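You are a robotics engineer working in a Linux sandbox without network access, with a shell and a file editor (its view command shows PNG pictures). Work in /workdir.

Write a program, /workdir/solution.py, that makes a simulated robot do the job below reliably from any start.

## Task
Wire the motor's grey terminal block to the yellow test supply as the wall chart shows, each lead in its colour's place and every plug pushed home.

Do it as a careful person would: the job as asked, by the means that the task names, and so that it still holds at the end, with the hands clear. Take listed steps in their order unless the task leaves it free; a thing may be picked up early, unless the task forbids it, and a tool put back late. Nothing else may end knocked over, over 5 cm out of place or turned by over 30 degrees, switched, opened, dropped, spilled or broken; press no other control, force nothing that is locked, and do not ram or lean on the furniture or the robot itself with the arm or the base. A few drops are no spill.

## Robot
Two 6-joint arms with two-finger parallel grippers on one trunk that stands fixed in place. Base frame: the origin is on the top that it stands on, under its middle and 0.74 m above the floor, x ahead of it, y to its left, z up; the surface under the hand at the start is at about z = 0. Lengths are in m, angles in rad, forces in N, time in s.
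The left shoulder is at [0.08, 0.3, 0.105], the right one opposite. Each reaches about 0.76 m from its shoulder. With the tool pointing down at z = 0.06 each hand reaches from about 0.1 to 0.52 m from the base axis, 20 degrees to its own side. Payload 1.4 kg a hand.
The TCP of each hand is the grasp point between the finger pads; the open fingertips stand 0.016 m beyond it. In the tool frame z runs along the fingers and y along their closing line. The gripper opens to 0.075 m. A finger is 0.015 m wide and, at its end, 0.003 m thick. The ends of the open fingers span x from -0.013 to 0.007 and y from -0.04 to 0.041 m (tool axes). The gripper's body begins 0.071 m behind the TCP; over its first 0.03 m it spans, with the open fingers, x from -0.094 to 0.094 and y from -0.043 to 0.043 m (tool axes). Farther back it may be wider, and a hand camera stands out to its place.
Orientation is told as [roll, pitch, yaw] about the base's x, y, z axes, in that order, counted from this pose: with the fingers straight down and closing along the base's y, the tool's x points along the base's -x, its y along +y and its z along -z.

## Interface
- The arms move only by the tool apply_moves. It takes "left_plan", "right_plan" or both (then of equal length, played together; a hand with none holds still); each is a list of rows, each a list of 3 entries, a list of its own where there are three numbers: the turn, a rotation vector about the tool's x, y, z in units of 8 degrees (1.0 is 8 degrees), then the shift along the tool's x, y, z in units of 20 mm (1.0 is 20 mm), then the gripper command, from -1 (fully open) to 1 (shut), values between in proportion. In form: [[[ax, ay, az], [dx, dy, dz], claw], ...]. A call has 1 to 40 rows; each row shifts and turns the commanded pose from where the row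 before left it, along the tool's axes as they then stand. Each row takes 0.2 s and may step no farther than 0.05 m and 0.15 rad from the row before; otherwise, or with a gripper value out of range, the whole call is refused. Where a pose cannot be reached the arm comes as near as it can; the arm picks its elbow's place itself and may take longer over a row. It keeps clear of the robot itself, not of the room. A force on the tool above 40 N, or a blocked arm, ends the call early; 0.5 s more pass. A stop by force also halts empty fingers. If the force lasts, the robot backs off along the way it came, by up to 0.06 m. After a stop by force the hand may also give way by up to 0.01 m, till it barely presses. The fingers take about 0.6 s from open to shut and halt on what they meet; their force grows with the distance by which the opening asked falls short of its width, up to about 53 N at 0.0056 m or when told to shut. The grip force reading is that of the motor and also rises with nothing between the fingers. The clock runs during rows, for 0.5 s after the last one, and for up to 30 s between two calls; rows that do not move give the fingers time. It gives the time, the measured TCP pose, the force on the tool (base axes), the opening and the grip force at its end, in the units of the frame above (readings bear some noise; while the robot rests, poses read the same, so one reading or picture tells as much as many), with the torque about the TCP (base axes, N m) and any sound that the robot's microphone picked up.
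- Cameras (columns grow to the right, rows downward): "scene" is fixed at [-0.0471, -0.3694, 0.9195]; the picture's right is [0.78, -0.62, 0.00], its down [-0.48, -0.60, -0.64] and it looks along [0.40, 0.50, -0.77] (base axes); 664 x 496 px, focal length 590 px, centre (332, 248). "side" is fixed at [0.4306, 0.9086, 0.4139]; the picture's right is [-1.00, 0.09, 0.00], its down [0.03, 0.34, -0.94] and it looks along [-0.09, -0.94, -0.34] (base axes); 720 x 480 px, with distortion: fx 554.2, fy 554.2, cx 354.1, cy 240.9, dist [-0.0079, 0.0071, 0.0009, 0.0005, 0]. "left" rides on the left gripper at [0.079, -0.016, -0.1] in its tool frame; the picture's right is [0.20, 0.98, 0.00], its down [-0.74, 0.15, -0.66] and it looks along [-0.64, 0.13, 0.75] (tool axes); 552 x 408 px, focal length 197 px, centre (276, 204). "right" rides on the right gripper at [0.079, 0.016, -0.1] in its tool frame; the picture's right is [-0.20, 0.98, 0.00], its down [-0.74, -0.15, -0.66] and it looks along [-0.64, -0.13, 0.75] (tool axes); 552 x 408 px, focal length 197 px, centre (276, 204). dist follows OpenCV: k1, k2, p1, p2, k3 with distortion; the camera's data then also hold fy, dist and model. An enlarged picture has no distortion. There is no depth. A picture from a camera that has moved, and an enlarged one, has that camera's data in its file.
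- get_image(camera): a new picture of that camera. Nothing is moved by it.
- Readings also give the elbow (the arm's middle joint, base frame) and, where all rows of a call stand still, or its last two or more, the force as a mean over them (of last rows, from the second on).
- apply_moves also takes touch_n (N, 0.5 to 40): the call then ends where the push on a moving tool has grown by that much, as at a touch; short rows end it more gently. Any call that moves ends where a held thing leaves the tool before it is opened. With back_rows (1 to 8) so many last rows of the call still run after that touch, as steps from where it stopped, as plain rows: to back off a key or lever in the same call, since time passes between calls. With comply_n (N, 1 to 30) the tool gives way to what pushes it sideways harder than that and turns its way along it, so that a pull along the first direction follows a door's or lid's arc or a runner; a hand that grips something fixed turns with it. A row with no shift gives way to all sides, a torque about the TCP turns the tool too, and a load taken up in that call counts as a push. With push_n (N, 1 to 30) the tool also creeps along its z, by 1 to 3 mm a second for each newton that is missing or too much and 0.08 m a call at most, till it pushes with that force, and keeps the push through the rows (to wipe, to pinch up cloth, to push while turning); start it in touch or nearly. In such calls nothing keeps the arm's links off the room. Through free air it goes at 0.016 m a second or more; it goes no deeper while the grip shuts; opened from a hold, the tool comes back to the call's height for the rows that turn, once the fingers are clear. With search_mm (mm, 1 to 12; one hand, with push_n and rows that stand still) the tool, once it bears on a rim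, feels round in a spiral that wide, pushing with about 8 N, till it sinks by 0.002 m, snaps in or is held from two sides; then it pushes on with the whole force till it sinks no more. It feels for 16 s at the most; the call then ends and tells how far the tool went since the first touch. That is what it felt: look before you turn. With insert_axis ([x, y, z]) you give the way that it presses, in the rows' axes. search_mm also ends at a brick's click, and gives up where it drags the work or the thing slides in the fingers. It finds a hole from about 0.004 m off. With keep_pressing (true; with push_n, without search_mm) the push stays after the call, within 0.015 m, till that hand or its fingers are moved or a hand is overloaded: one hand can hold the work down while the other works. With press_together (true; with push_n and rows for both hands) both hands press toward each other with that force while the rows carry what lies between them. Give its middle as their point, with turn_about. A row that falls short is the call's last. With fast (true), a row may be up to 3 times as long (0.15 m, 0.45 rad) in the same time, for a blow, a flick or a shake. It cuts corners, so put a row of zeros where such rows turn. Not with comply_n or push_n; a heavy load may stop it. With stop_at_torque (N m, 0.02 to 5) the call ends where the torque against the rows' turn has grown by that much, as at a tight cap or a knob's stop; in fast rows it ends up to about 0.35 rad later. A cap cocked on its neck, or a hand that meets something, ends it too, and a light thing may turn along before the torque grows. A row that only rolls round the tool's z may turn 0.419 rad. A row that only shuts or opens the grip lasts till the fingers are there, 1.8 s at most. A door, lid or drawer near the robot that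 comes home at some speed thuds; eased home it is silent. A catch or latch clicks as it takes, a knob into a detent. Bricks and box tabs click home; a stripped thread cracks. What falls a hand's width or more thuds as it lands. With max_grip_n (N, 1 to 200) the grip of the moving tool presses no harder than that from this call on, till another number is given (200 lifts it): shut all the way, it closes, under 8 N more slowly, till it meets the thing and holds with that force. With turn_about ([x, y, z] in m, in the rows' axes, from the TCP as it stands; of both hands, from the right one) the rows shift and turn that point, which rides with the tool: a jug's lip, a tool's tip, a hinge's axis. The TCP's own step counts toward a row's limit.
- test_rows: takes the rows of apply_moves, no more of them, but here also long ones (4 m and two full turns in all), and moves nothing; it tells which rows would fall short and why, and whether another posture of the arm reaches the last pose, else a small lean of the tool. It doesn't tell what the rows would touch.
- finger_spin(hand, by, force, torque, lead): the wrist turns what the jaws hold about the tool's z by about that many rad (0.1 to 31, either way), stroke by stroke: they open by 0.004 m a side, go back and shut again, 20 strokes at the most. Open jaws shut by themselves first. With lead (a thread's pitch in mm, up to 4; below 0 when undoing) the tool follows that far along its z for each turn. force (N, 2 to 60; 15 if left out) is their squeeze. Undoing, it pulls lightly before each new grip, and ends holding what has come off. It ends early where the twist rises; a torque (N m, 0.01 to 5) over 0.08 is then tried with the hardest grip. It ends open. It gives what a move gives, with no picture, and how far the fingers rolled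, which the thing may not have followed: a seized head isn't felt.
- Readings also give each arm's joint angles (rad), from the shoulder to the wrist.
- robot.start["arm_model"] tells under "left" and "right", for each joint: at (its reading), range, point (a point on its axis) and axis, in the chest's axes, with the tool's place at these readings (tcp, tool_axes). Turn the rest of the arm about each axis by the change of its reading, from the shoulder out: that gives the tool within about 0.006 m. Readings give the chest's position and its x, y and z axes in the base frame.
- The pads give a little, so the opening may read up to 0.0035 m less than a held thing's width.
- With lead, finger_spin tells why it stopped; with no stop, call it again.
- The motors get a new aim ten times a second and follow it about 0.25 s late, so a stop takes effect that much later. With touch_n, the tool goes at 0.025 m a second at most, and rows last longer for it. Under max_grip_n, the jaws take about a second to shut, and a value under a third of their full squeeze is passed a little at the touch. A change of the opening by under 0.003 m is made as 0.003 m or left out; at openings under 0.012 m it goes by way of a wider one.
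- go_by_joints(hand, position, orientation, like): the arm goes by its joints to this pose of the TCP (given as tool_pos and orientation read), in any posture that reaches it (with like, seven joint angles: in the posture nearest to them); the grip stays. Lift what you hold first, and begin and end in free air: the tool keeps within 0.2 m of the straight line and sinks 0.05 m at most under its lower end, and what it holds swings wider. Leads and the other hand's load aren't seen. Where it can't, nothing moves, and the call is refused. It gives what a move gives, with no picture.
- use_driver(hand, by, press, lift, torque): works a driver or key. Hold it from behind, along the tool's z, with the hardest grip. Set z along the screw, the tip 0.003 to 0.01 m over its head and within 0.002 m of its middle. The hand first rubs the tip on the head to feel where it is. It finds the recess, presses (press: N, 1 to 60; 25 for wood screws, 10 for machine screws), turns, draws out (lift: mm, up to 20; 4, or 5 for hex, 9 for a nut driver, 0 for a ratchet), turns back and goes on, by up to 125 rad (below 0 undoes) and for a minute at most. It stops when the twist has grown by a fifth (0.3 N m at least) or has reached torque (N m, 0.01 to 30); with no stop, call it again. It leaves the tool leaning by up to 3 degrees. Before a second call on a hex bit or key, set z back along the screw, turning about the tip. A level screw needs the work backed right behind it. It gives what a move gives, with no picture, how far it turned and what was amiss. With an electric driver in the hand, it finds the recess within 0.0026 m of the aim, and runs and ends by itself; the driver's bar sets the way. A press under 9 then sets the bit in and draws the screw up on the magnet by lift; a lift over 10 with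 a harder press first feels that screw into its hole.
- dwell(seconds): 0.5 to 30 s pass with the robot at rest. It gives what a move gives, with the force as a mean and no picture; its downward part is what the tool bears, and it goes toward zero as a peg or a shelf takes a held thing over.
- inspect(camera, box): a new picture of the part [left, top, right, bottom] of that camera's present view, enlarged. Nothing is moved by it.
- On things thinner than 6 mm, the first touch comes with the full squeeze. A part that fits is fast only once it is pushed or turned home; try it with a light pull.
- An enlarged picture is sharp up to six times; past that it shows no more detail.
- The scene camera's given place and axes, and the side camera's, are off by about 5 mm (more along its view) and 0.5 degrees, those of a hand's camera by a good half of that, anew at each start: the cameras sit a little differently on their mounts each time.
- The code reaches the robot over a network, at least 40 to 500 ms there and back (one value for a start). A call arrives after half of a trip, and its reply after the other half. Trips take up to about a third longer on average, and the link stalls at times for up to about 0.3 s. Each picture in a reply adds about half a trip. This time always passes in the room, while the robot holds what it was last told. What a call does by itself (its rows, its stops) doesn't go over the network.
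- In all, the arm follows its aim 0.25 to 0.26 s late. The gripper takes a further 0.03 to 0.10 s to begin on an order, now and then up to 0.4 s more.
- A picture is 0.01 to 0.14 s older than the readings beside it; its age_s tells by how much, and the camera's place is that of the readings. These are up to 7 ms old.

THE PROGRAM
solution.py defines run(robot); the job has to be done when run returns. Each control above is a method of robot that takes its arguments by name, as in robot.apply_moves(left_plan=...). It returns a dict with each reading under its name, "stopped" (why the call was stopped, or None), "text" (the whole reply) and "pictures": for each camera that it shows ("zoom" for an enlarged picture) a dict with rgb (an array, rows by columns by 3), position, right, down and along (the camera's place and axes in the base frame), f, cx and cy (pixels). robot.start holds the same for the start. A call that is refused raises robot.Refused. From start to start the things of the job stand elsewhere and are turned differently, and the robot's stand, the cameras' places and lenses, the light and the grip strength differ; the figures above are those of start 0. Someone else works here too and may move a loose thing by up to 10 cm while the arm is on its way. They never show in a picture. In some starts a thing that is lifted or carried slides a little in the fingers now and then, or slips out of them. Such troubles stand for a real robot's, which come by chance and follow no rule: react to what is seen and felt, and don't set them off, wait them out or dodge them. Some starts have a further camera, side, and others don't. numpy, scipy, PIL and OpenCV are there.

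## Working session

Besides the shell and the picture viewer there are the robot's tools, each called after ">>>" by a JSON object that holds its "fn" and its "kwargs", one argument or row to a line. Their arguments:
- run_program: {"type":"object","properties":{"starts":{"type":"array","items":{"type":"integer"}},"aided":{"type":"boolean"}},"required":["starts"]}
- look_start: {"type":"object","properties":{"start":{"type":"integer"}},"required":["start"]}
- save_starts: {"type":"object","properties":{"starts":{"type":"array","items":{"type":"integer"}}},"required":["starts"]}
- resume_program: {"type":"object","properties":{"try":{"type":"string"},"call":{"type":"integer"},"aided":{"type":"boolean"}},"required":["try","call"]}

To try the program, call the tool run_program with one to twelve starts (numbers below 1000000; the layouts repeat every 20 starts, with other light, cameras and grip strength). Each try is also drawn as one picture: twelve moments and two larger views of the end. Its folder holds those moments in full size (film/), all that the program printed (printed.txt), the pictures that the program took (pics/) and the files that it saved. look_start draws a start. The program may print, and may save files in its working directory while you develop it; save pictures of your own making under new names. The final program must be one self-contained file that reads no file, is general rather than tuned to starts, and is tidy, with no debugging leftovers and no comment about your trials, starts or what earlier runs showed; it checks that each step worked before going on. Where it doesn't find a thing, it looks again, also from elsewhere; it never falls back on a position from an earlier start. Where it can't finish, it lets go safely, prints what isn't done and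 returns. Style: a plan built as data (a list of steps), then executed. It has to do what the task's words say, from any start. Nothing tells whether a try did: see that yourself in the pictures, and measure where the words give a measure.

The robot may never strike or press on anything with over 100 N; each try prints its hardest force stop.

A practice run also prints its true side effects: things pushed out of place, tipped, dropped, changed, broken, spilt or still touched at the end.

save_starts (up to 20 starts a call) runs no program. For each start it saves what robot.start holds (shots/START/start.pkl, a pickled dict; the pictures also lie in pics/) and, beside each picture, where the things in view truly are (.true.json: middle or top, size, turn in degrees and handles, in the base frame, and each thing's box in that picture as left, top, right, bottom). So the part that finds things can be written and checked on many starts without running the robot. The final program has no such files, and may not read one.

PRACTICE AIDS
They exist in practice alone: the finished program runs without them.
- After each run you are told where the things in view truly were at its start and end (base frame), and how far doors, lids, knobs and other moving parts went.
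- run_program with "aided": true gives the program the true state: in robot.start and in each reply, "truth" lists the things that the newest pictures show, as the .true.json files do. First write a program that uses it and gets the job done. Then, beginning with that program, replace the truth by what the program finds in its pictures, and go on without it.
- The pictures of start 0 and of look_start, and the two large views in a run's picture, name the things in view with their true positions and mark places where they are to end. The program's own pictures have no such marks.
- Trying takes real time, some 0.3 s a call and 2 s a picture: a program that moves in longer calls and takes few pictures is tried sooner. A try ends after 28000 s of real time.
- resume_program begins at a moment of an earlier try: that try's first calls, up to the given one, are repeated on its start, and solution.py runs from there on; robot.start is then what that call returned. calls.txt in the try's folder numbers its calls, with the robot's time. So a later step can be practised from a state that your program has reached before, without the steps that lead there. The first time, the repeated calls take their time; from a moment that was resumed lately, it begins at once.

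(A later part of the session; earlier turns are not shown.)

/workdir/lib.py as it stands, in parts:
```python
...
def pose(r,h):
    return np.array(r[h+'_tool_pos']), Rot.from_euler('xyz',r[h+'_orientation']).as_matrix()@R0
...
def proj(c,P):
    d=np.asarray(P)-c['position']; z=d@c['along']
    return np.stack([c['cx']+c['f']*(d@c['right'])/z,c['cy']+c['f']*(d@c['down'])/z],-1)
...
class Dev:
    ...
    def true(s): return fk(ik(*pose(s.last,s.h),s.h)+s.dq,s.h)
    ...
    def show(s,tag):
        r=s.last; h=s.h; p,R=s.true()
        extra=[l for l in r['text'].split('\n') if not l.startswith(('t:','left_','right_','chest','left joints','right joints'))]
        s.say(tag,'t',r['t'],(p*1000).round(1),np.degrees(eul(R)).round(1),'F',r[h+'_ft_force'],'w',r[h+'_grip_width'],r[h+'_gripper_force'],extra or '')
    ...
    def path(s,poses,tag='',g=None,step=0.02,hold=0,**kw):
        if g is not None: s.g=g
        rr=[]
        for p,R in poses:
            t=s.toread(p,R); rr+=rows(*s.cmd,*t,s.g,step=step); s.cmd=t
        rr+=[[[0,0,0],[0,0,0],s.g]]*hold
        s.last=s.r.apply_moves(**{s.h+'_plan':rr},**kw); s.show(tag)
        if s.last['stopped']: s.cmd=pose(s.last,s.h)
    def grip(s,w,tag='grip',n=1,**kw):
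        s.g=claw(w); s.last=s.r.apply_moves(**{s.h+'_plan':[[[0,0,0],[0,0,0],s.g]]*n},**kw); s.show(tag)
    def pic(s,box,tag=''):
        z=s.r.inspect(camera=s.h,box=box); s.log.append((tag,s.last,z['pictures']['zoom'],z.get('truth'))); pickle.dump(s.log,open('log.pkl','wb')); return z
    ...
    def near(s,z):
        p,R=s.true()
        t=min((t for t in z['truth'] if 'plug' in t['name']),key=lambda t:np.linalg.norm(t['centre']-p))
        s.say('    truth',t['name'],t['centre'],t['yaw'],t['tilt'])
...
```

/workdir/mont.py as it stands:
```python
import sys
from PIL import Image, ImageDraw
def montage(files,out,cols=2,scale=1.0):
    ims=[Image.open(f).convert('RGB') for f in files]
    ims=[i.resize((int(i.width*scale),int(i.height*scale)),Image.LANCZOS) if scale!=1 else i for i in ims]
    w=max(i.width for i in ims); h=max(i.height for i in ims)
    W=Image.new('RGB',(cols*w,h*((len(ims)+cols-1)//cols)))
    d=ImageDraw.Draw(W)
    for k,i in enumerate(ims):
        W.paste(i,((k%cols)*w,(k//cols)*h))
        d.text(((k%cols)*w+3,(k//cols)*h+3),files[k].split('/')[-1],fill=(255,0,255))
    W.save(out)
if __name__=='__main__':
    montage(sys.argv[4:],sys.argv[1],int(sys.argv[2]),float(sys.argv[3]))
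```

View /workdir/v/a.png

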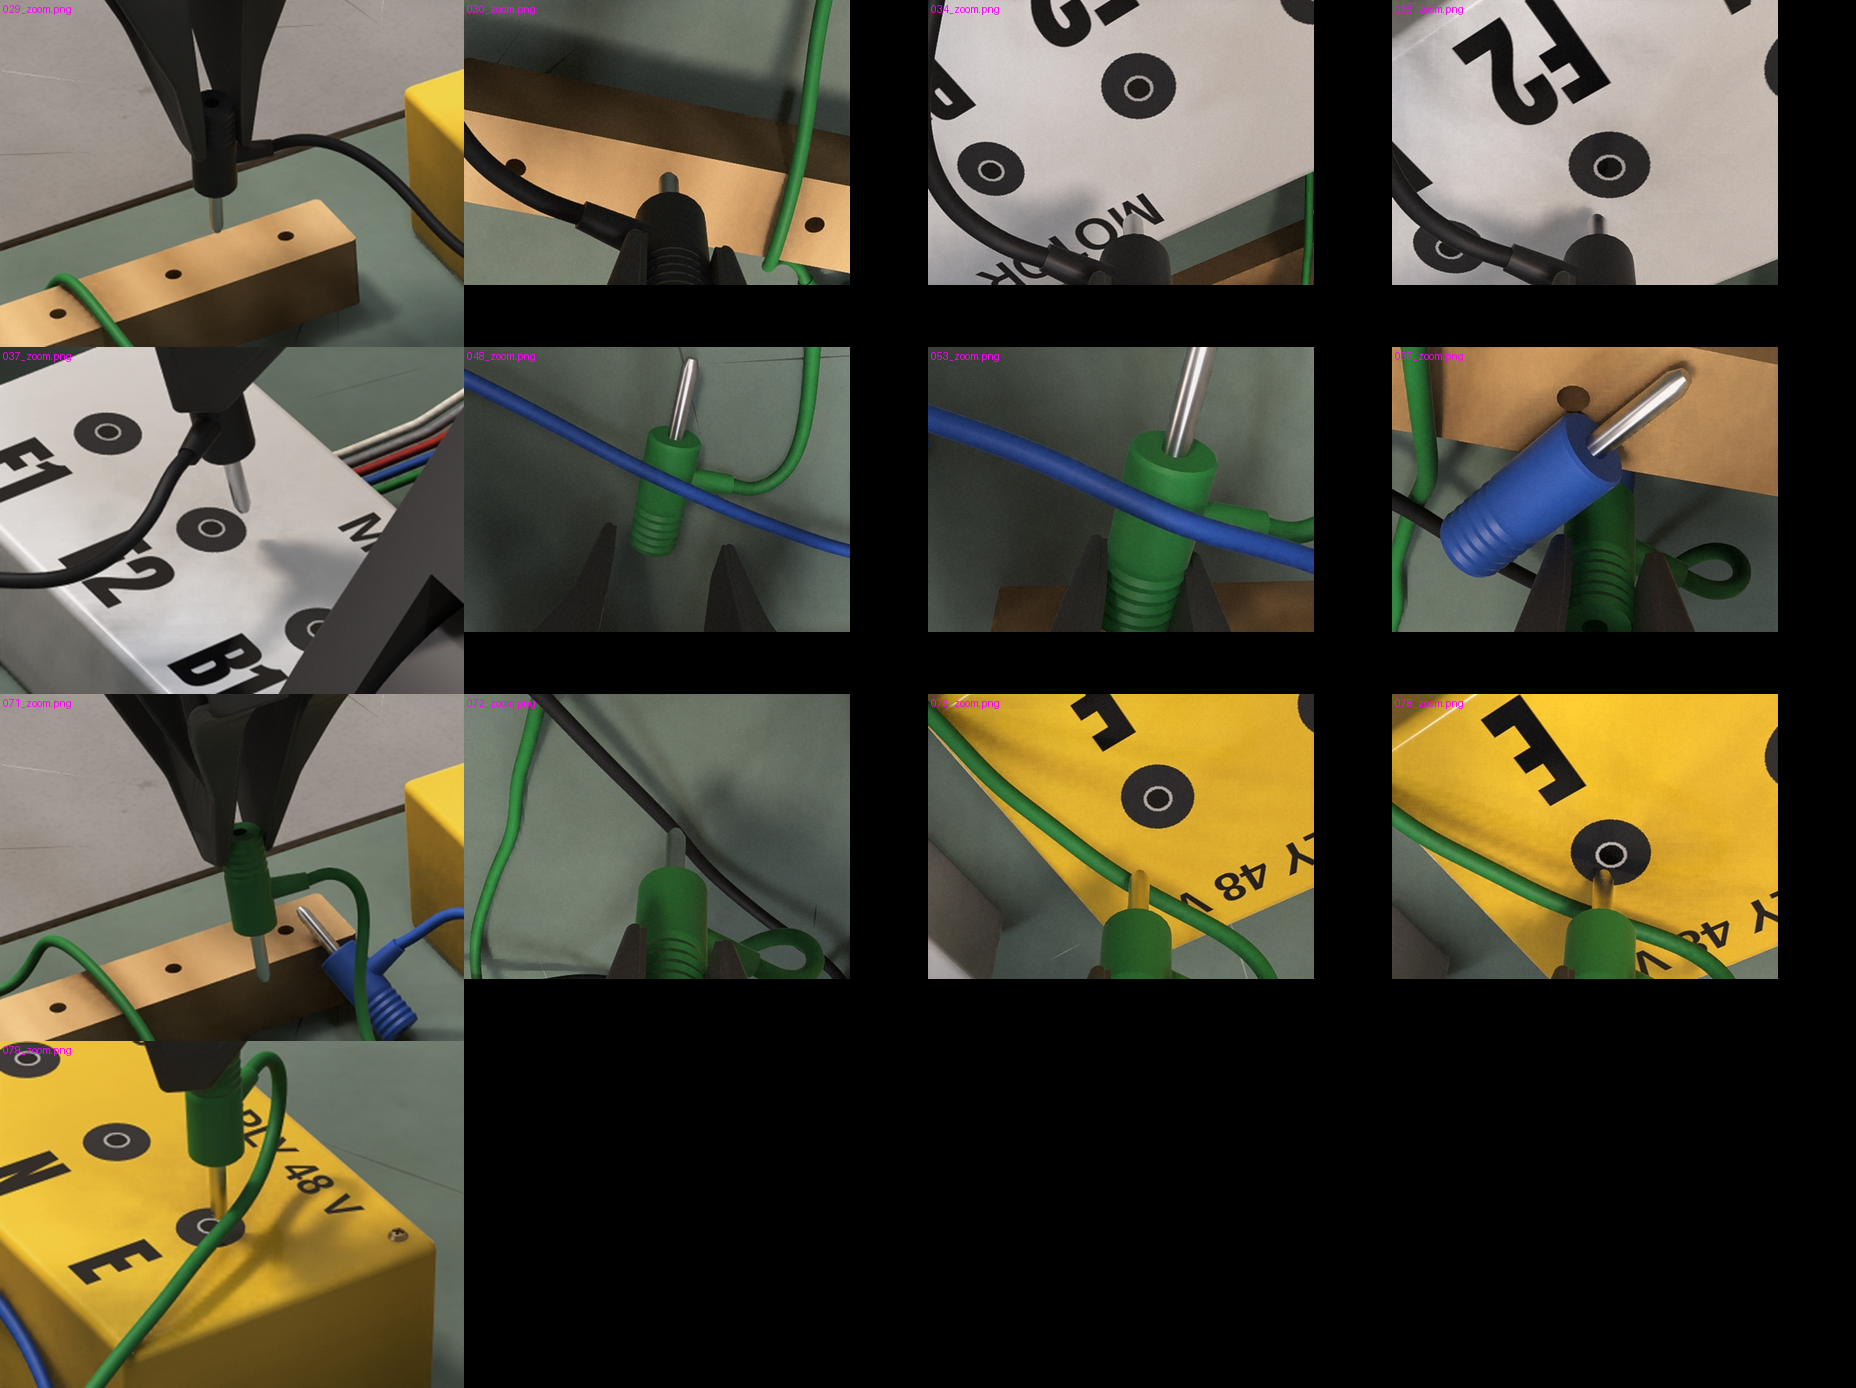

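```bash
cd /workdir; grep "out of reach" runs/009_start1/dev.txt | cut -c100-400
cat > solution.py <<'EOF'
import sys; sys.path.insert(0,'/workdir')
from lib import *
K=np.array([0,0,1.])
def run(robot):
    A=Dev(robot,'left',np.radians([-0.5,0.1,1.3,-1.1,0.4,0.9])); A.g=1
    A.last=robot.dwell(seconds=0.5); A.cmd=pose(A.last,'left'); A.show('start')
    p,R=A.true()
    def pics():
        A.near(A.pic([230,110,322,178])); robot.inspect(camera='scene',box=[290,170,380,238])
    A.last=robot.apply_moves(left_plan=[[[0,0,0],[0,0,0],1]]*2,push_n=12,search_mm=5,insert_axis=(R.T@-K).tolist()); A.show('search'); pics()
    A.last=robot.apply_moves(left_plan=[[[0,0,0],[0,0,0],1]]*10,push_n=25,insert_axis=(R.T@-K).tolist()); A.show('push'); pics()
    A.grip(0.025); pics()
    A.cmd=pose(A.last,'left'); p,R=A.true()
    A.path([(p+K*0.03,R)],'up'); pics()
EOF
```

```text
t of reach, approached as far as the arm can: row 2 (row 2: joint 6 at its end (1 is at the shoulder); short by 0.006 m and 0.0 rad)']
```

>>> {"fn": "resume_program", "kwargs": {
  "try": "009_start1",
  "call": 68,
  "aided": true
}}

```text
start 1: the program ran to its end; ended at 94 s after 13 calls; force stops 0; side effects: none; picture: runs/010_start1/film.png
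truly, at the start (base frame, m): black lead middle [0.232, 0.179, 0.006]; black plug middle [0.174, 0.316, 0.007], turned -43.0 degrees; black plug middle [0.173, 0.21, 0.007], turned -87.0 degrees; green lead middle [0.261, 0.178, 0.008]; green plug middle [0.233, 0.381, 0.007], turned -46.0 degrees; green plug middle [0.237, -0.008, 0.006], turned -13.0 degrees; brown lead middle [0.123, -0.04, 0.005]; brown plug middle [0.056, 0.163, 0.006], turned -88.0 degrees; brown plug middle [0.195, -0.179, 0.008], turned -81.0 degrees; blue lead middle [0.273, -0.057, 0.008]; blue plug middle [0.152, -0.03, 0.006], turned 135.0 degrees; blue plug middle [0.401, -0.195, 0.007], turned 179.0 degrees; inlet filter middle [0.415, -0.25, 0.014], turned -90.0 degrees; valve diaphragm middle [0.35, -0.275, 0.007], turned 90.0 degrees; valve plunger middle [0.337, -0.21, 0.019], turned 90.0 degrees; valve diaphragm middle [0.29, -0.275, 0.007], turned 90.0 degrees
truly, at the end (base frame, m): black lead middle [0.291, 0.234, 0.011]; black plug middle [0.162, 0.312, 0.008], turned -5.0 degrees; black plug middle [0.236, 0.228, 0.008], turned -48.0 degrees; green lead middle [0.318, 0.245, 0.028]; green plug middle [0.229, 0.391, 0.007], turned -36.0 degrees; green plug middle [0.422, 0.23, 0.075], turned -46.0 degrees; brown lead middle [0.123, -0.04, 0.005]; brown plug middle [0.056, 0.163, 0.006], turned -88.0 degrees; brown plug middle [0.195, -0.179, 0.008], turned -81.0 degrees; blue lead middle [0.358, 0.119, 0.013]; blue plug middle [0.337, 0.313, 0.022], turned -21.0 degrees; blue plug middle [0.349, -0.093, 0.007], turned 121.0 degrees; inlet filter middle [0.415, -0.25, 0.014], turned -90.0 degrees; valve diaphragm middle [0.35, -0.275, 0.007], turned 90.0 degrees; valve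 plunger middle [0.337, -0.21, 0.019], turned 90.0 degrees; valve diaphragm middle [0.29, -0.275, 0.007], turned 90.0 degrees
```

```bash
cd /workdir; D=$(ls -d runs/* | tail -1); cat $D/dev.txt | cut -c1-500;  python3 mont.py v/a.png 4 0.6 $(ls $D/pics/*zoom.png | tail -8)
```

```text
start t 68.6 [408.6 233.8 106.5] [ -0.3 -11.8 -44.9] F [-0.9, 0.6, -1.2] w 0.0115 55.5 
search t 86.3 [408.  236.9 101.1] [  0.5 -14.3 -44.8] F [-1.8, -1.2, 8.0] w 0.0115 55.9 ['the left tool went since the first touch: [-0.0012, 0.0011, -0.0004]']
    truth green plug [0.419, 0.234, 0.08] 30.0 4
push t 89.6 [406.7 237.4  99.5] [  1.3 -15.9 -45. ] F [-3.1, -0.1, 23.7] w 0.0115 56.2 
    truth green plug [0.419, 0.234, 0.08] 30.0 6
grip t 91.4 [401.9 238.9  64.4] [ -0.7 -12.7 -44.9] F [-2.9, -0.5, 9.0] w 0.0244 0.1 
    truth green plug [0.421, 0.229, 0.075] -45.0 6
up t 93.2 [405.1 241.7  81.2] [ -0.5 -12.4 -45. ] F [-2.2, -0.9, -1.1] w 0.0244 0.1 
    truth green plug [0.423, 0.229, 0.075] -46.0 12
```

View /workdir/v/a.png

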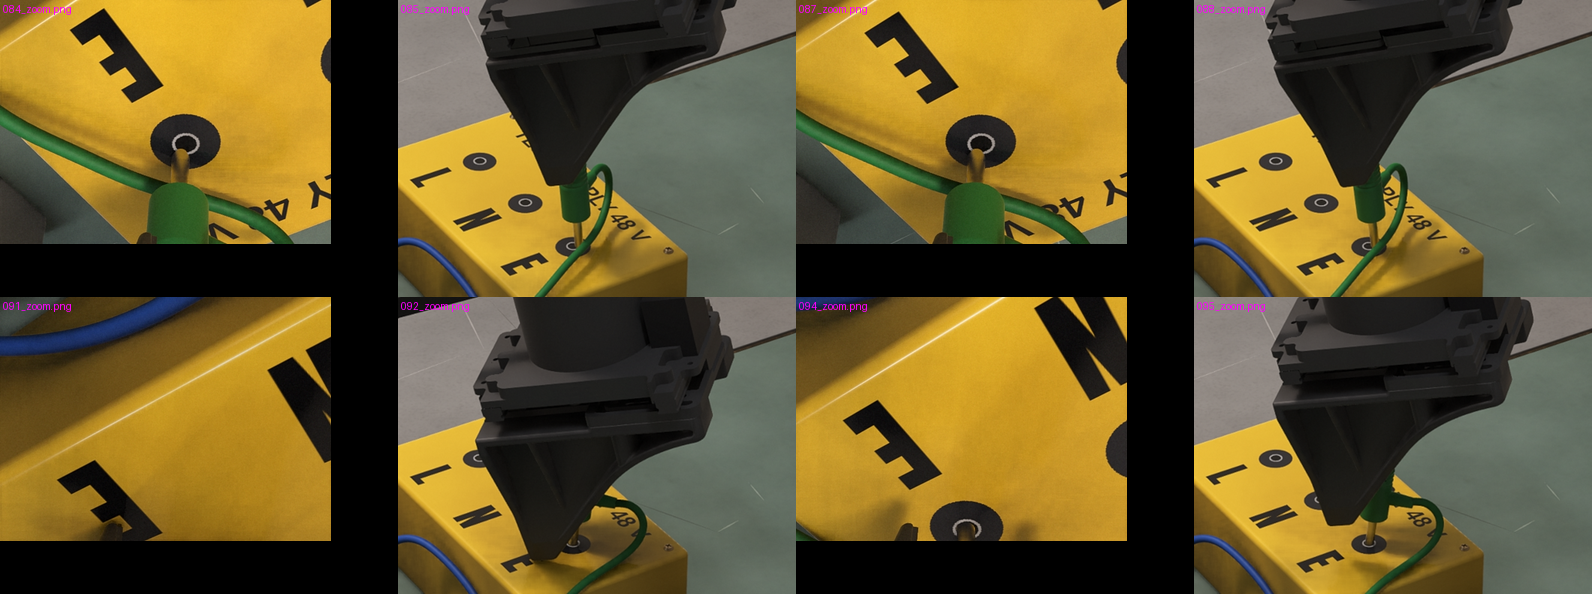

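```bash
cd /workdir
df -h /workdir | tail -1
python3 - <<'EOF'
import sys,json; sys.path.insert(0,'/workdir')
from lib import *
import cv2
from PIL import Image
def load(p):
    c={k:np.array(v) if isinstance(v,list) else v for k,v in json.load(open(p+'.json')).items()}; c['rgb']=np.array(Image.open(p+'.png').convert('RGB')); return c
S=pickle.load(open('shots/0/start.pkl','rb')); p,R=pose(S,'left')
def grid(c,f,A,B,sc):
    U,V=np.meshgrid(np.arange(A[0],A[1],1/sc),np.arange(B[0],B[1],1/sc))
    uv=proj(c,p+f(U,V)@R.T/1000).astype(np.float32)-.5
    im=cv2.remap(c['rgb'],uv[...,0],uv[...,1],cv2.INTER_CUBIC); im=(255*(im/255)**.6).astype(np.uint8)
    for s in range(A[0],A[1],10):
        for t in range(B[0],B[1],10): cv2.drawMarker(im,((s-A[0])*sc,(t-B[0])*sc),(255,255,0) if s*t else (255,0,0),0,4)
    return im
a=grid(load('runs/003_start0/pics/003_zoom'),lambda U,V:np.stack([U,0*U+45,V],-1),(-120,60),(-130,30),4)
b=grid(load('runs/003_start0/pics/005_zoom'),lambda U,V:np.stack([0*U+7,U,V],-1),(-90,90),(-130,30),4)
Image.fromarray(np.hstack([a,b])).save('v/a.png')
EOF
```

```text
/dev/vda        252G  1.8G   80G   3% /
```

View /workdir/v/a.png

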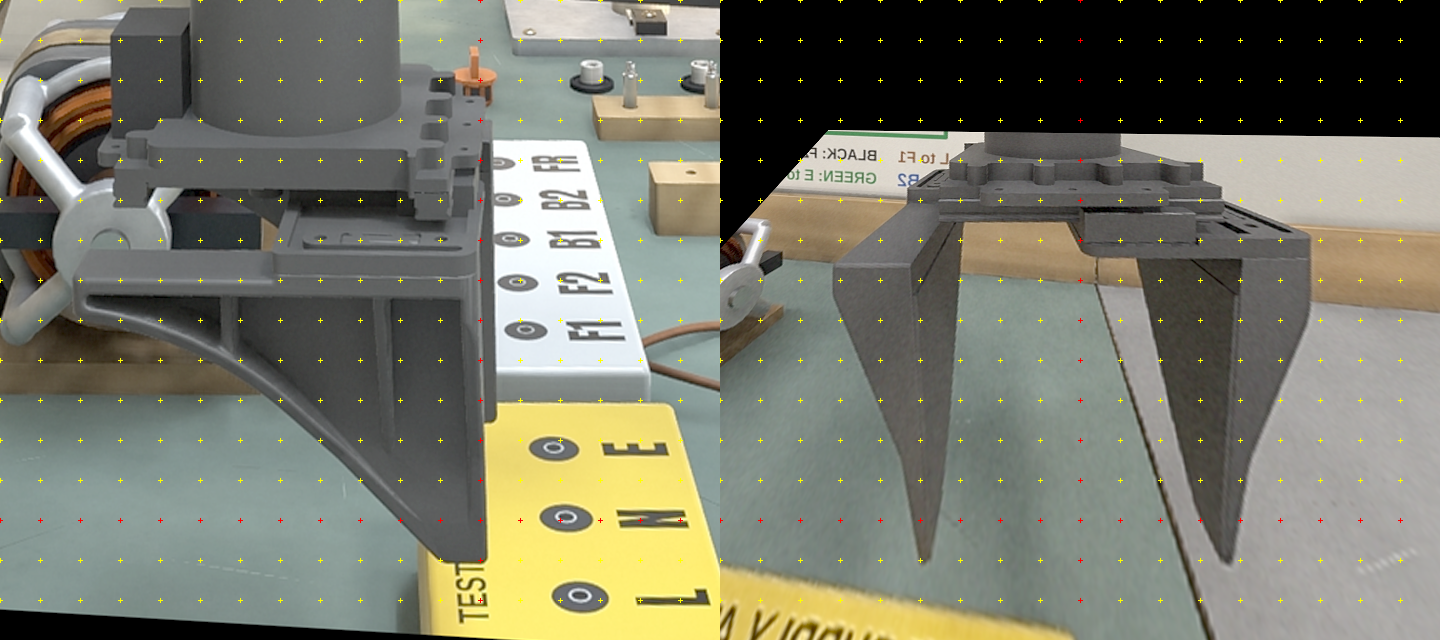

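```bash
cd /workdir && cat lib.py && ls && ls runs
```

```text
import numpy as np, pickle, time
from scipy.spatial.transform import Rotation as Rot
np.set_printoptions(precision=4,suppress=True,linewidth=170)
R0=np.diag([-1.,1,-1])
def rx(a): c,s=np.cos(a),np.sin(a); return np.array([[1,0,0],[0,c,-s],[0,s,c]])
def ry(a): c,s=np.cos(a),np.sin(a); return np.array([[c,0,s],[0,1,0],[-s,0,c]])
def rz(a): c,s=np.cos(a),np.sin(a); return np.array([[c,-s,0],[s,c,0],[0,0,1]])
def rv(v): return Rot.from_rotvec(v).as_matrix()
def vr(R): return Rot.from_matrix(R).as_rotvec()
def unit(v): v=np.asarray(v,float); return v/np.linalg.norm(v)
BASE={'left':np.array([0.06,0.3,0]),'right':np.array([0.06,-0.3,0])}
SG={'left':1,'right':-1}
def q_of(r,h):
    j=r[h+'_joint angles']; s=SG[h]
    return np.array([-s*j[0],j[1],j[3],j[4],s*(j[5]-np.pi/2),s*j[6]])
def j_of(q,h):
    s=SG[h]; return [float(v) for v in (-s*q[0],q[1],0,q[2],q[3],np.pi/2+s*q[4],s*q[5])]
def fk(q,h):
    R=rz(q[0]); sh=BASE[h]+R@[0.02,0,0.105]
    el=sh+R@ry(q[1])@[0,0,0.264]
    w4=el+R@ry(q[1]+q[2]-np.pi/2)@[0.245,0,0.06]
    Rw=R@ry(q[1]+q[2]+q[3]-np.pi)
    W=w4+Rw@[0,0,-0.074]
    Rt=Rw@rx(q[4])@rz(q[5])@R0
    return W+Rt@[0.044,0,0.1663],Rt
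LO=np.array([-2.58,-1.536,0.035,-1.536,-1.536,-2.059]); HI=np.array([2.58,2.059,3.054,1.536,1.536,2.059])
def ik(p,R,h):
    W=p-R@[0.044,0,0.1663]-BASE[h]
    yaw=np.arctan2(W[1],W[0])
    M=rz(-yaw)@R@R0
    swing=np.arcsin(np.clip(-M[1,2],-1,1)); pitch=np.arctan2(M[0,2],M[2,2]); roll=np.arctan2(M[1,0],M[1,1])
    x=np.hypot(W[0],W[1])+0.074*np.sin(pitch)-0.02; z=W[2]+0.074*np.cos(pitch)-0.105
    a,b=0.264,np.hypot(0.245,0.06); d=np.hypot(x,z)
    if d>a+b-0.005 or d<0.03: return None
    j1=np.arctan2(x,z)-np.arccos((a*a+d*d-b*b)/(2*a*d))
    j3=np.arccos((d*d-a*a-b*b)/(2*a*b))+np.arctan2(0.06,0.245)
    return np.array([yaw,j1,j3,pitch+np.pi-j1-j3,swing,roll])
def margin(q): return -1 if q is None else min((q-LO).min(),(HI-q).min())
def pose(r,h):
    return np.array(r[h+'_tool_pos']), Rot.from_euler('xyz',r[h+'_orientation']).as_matrix()@R0
def eul(R): return [float(v) for v in Rot.from_matrix(R@R0).as_euler('xyz')]
def down(yaw=0,pitch=0,roll=0): return rz(yaw)@ry(pitch)@rx(roll)@R0
def rows(p0,Ra,p1,Rb,g,step=0.04,turn=0.13,nmin=1):
    w=vr(Ra.T@Rb); n=max(nmin,int(np.ceil(np.linalg.norm(p1-p0)/step)),int(np.ceil(np.linalg.norm(w)/turn)))
    out=[]; R=Ra
    for i in range(n):
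        out.append([(w/n/np.radians(8)).tolist(),(R.T@(p1-p0)/n/0.02).tolist(),float(g)]); R=R@rv(w/n)
    return out
def claw(w): return float(np.clip(1-2*w/0.075,-1,1))
def proj(c,P):
    d=np.asarray(P)-c['position']; z=d@c['along']
    return np.stack([c['cx']+c['f']*(d@c['right'])/z,c['cy']+c['f']*(d@c['down'])/z],-1)
def ray(c,uv):
    uv=np.asarray(uv,float)
    return c['along']+((uv[...,0:1]-c['cx'])/c['f'])*c['right']+((uv[...,1:2]-c['cy'])/c['f'])*c['down']
def onplane(c,uv,z):
    d=ray(c,uv); return c['position']+d*((z-c['position'][2])/d[...,2:3])
class Dev:
    def __init__(s,robot,h,dq=np.zeros(6)):
        s.r=robot; s.h=h; s.dq=dq; s.last=robot.start; s.g=-1; s.cmd=None; s.log=[]; s.f=open('dev.txt','w')
    def toread(s,p,R): return fk(ik(np.asarray(p,float),R,s.h)-s.dq,s.h)
    def true(s): return fk(ik(*pose(s.last,s.h),s.h)+s.dq,s.h)
    def say(s,*a): print(*a,file=s.f,flush=True)
    def show(s,tag):
        r=s.last; h=s.h; p,R=s.true()
        extra=[l for l in r['text'].split('\n') if not l.startswith(('t:','left_','right_','chest','left joints','right joints'))]
        s.say(tag,'t',r['t'],(p*1000).round(1),np.degrees(eul(R)).round(1),'F',r[h+'_ft_force'],'w',r[h+'_grip_width'],r[h+'_gripper_force'],extra or '')
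    def jump(s,p,R,tag='jump'):
        s.cmd=s.toread(p,R); s.last=s.r.go_by_joints(hand=s.h,position=s.cmd[0].tolist(),orientation=eul(s.cmd[1])); s.show(tag)
    def path(s,poses,tag='',g=None,step=0.02,hold=0,**kw):
        if g is not None: s.g=g
        rr=[]
        for p,R in poses:
            t=s.toread(p,R); rr+=rows(*s.cmd,*t,s.g,step=step); s.cmd=t
        rr+=[[[0,0,0],[0,0,0],s.g]]*hold
        s.last=s.r.apply_moves(**{s.h+'_plan':rr},**kw); s.show(tag)
        if s.last['stopped']: s.cmd=pose(s.last,s.h)
    def grip(s,w,tag='grip',n=1,**kw):
        s.g=claw(w); s.last=s.r.apply_moves(**{s.h+'_plan':[[[0,0,0],[0,0,0],s.g]]*n},**kw); s.show(tag)
    def pic(s,box,tag=''):
        z=s.r.inspect(camera=s.h,box=box); s.log.append((tag,s.last,z['pictures']['zoom'],z.get('truth'))); pickle.dump(s.log,open('log.pkl','wb')); return z
    def look(s,cam,P,half=0.05):
        c=s.r.start['pictures'][cam]; u,v=proj(c,P); k=c['f']*half/np.linalg.norm(P-c['position'])
        z=s.r.inspect(camera=cam,box=[int(u-k*1.33),int(v-k),int(u+k*1.33),int(v+k)]); return z
    def near(s,z):
        p,R=s.true()
        t=min((t for t in z['truth'] if 'plug' in t['name']),key=lambda t:np.linalg.norm(t['centre']-p))
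        s.say('    truth',t['name'],t['centre'],t['yaw'],t['tilt'])
BAND=np.array([5,13,9,10,9,7])/1000
def _settle(s,p,R,tag='settle',amps=(1.8,-1.6,1.3,-1.1,.9,-.7,.4,0),sg=np.array([1,1,-1,1,-1,1])):
    qt=ik(np.asarray(p,float),R,s.h)-s.dq; rr=[]
    for a in amps:
        t=fk(qt+a*BAND*sg,s.h); rr+=rows(*s.cmd,*t,s.g); s.cmd=t
    s.last=s.r.apply_moves(**{s.h+'_plan':rr}); s.show(tag); s.say('    err',((s.true()[0]-p)*1000).round(1))
Dev.settle=_settle
__pycache__
an1.py
an2.py
an3.py
lib.py
mont.py
obs0.pkl
obs1.pkl
obs3.pkl
pics
runs
shots
solution.py
start0
v
002_start3
003_start0
004_start0
004_start1
004_start2
004_start3
005_start1
006_start1
007_start1
008_start0
008_start1
009_start1
010_start1
```

```bash
cd /workdir && cat an1.py && echo ------------- && cat an2.py && echo ------------- && cat solution.py && cat mont.py
```

```text
from lib import *
import cv2
from scipy.optimize import least_squares
def discs(rgb):
    g=cv2.GaussianBlur(rgb[...,:2].mean(2).astype(np.float32),(0,0),0.6)
    bg=cv2.morphologyEx(g,cv2.MORPH_CLOSE,np.ones((61,61),np.uint8))
    m=(g<0.55*bg).astype(np.uint8)
    cs,_=cv2.findContours(m,cv2.RETR_LIST,cv2.CHAIN_APPROX_NONE)
    out=[]
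    for c in cs:
        if len(c)<20: continue
        (x,y),(a,b),t=cv2.fitEllipse(c)
        if min(a,b)<7 or max(a,b)>2.6*min(a,b): continue
        p=c[:,0]-[x,y]; ct,st=np.cos(np.radians(t)),np.sin(np.radians(t))
        r=np.hypot((p[:,0]*ct+p[:,1]*st)/(a/2),(-p[:,0]*st+p[:,1]*ct)/(b/2))
        if np.abs(r-1).max()*min(a,b)/2>1.3: continue
        th=np.linspace(0,2*np.pi,24,endpoint=False)
        def ring(k):
            u=k*a/2*np.cos(th); v=k*b/2*np.sin(th)
            return cv2.remap(g,(x+u*ct-v*st).astype(np.float32)[None],(y+u*st+v*ct).astype(np.float32)[None],cv2.INTER_LINEAR)[0]
        if np.median(ring(.37))<np.median(ring(.72))+12 or np.median(ring(1.4))<1.8*np.median(ring(.72)): continue
        out.append((x+.5,y+.5,a,b))
    return np.array(out).reshape(-1,4)
if __name__=='__main__':
  for s in (0,1,3):
    log=pickle.load(open(f'runs/004_start{s}/log.pkl','rb'))
    obs=[]
    for tag,r,c in log:
        if tag=='finger': continue
        d=discs(c['rgb'])
        if not len(d): continue
        P=onplane(c,d[:,:2],0.04)
        for p,dd in zip(P,d): obs.append((r,c,dd,p))
        if s==1 and tag=='view': print(np.round(P[np.argsort(-P[:,1]),:2]*1000).astype(int).tolist())
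    pickle.dump(obs,open(f'obs{s}.pkl','wb'))
-------------
from lib import *
from scipy.optimize import least_squares
h='left'
OFF={0:(0.363,0.0),1:(0.413,0.05),3:(0.413,0.15)}
def torques(q):
    # gravity moments about j1, j3, j4 (relative)
    sh=np.array([0.02,0,0.105]); el=sh+ry(q[1])@[0,0,0.264]; w4=el+ry(q[1]+q[2]-np.pi/2)@[0.245,0,0.06]
    Rw=ry(q[1]+q[2]+q[3]-np.pi); W=w4+Rw@[0,0,-0.074]; G=W+Rw@rx(q[4])@[0,0,-0.07]
    ms=[(1.4,(sh+el)/2),(1.0,(el+w4)/2),(0.45,(w4+W)/2),(0.9,G)]
    t=np.zeros(6)
    t[1]=sum(m*(p[0]-sh[0]) for m,p in ms); t[2]=sum(m*(p[0]-el[0]) for m,p in ms[1:]); t[3]=sum(m*(p[0]-w4[0]) for m,p in ms[2:])
    t[4]=-0.9*(G-W)[1]*np.cos(q[1]+q[2]+q[3]-np.pi)
    return 9.81*t
for s in (0,1,3):
    obs=pickle.load(open(f'obs{s}.pkl','rb')); x0,dy=OFF[s]
    S0=np.array([[x0,dy+y,0.05] for y in (0.275,0.233,0.191)]+[[x0,dy+y,0.035] for y in (0.067,0.025,-0.017,-0.059,-0.101)])
    O=[]
    for r,c,d,p in obs:
        e=[np.linalg.norm(onplane(c,d[:2],S[2])-S) for S in S0]; k=int(np.argmin(e))
        if e[k]<0.02:
            pt,Rt=pose(r,h); q=ik(pt,Rt,h)
            Rc=np.stack([c['right'],c['down'],c['along']],1)
            O.append((k,q,Rt.T@(c['position']-pt),Rt.T@Rc,(d[:2]-[c['cx'],c['cy']])/c['f'],torques(q),r['t']))
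    def res(x,use):
        dq=x[:6]*use[0]; dc=x[6:9]*use[1]; dr=x[9:12]*use[1]; k=np.r_[0,x[12:16],0]*use[2]
        y=x[16:]
        S=np.array([[y[0],y[1]-i*y[2],y[3]] for i in range(3)]+[[y[4],y[5]-i*y[6],y[7]] for i in range(5)])
        out=[]
        for kk,q,pc,Rc,uv,tq,t in O:
            p,R=fk(q+dq+k*tq,h); d=(R@rv(dr)@Rc).T@(S[kk]-p-R@(pc+dc))
            out+=list((d[:2]-uv*d[2])*1000)
        return np.r_[out,x[:6]/0.05*.3,x[6:9]/0.003*.3,x[9:12]/0.006*.3,x[12:16]/0.02*.3]
    for use in ((0,0,0),(0,1,0),(1,1,0),(1,1,1)):
        x=np.r_[np.zeros(16),x0,dy+.275,.042,.05,x0,dy+.067,.042,.035]
        f=least_squares(res,x,args=(use,))
        print(s,use,len(O),'rms %.2f'%np.std(f.fun[:-16]),'dq',np.degrees(f.x[:6]).round(1),'cam',(f.x[6:9]*1000).round(1),np.degrees(f.x[9:12]).round(2),'k',f.x[12:16].round(4),(f.x[16:]*1000).round(1))
-------------
import sys; sys.path.insert(0,'/workdir')
from lib import *
K=np.array([0,0,1.])
def run(robot):
    A=Dev(robot,'left',np.radians([-0.5,0.1,1.3,-1.1,0.4,0.9])); A.g=1
    A.last=robot.dwell(seconds=0.5); A.cmd=pose(A.last,'left'); A.show('start')
    p,R=A.true()
    def pics():
        A.near(A.pic([230,110,322,178])); robot.inspect(camera='scene',box=[290,170,380,238])
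    A.last=robot.apply_moves(left_plan=[[[0,0,0],[0,0,0],1]]*2,push_n=12,search_mm=5,insert_axis=(R.T@-K).tolist()); A.show('search'); pics()
    A.last=robot.apply_moves(left_plan=[[[0,0,0],[0,0,0],1]]*10,push_n=25,insert_axis=(R.T@-K).tolist()); A.show('push'); pics()
    A.grip(0.025); pics()
    A.cmd=pose(A.last,'left'); p,R=A.true()
    A.path([(p+K*0.03,R)],'up'); pics()
import sys
from PIL import Image, ImageDraw
def montage(files,out,cols=2,scale=1.0):
    ims=[Image.open(f).convert('RGB') for f in files]
    ims=[i.resize((int(i.width*scale),int(i.height*scale)),Image.LANCZOS) if scale!=1 else i for i in ims]
    w=max(i.width for i in ims); h=max(i.height for i in ims)
    W=Image.new('RGB',(cols*w,h*((len(ims)+cols-1)//cols)))
    d=ImageDraw.Draw(W)
    for k,i in enumerate(ims):
        W.paste(i,((k%cols)*w,(k//cols)*h))
        d.text(((k%cols)*w+3,(k//cols)*h+3),files[k].split('/')[-1],fill=(255,0,255))
    W.save(out)
if __name__=='__main__':
    montage(sys.argv[4:],sys.argv[1],int(sys.argv[2]),float(sys.argv[3]))
```

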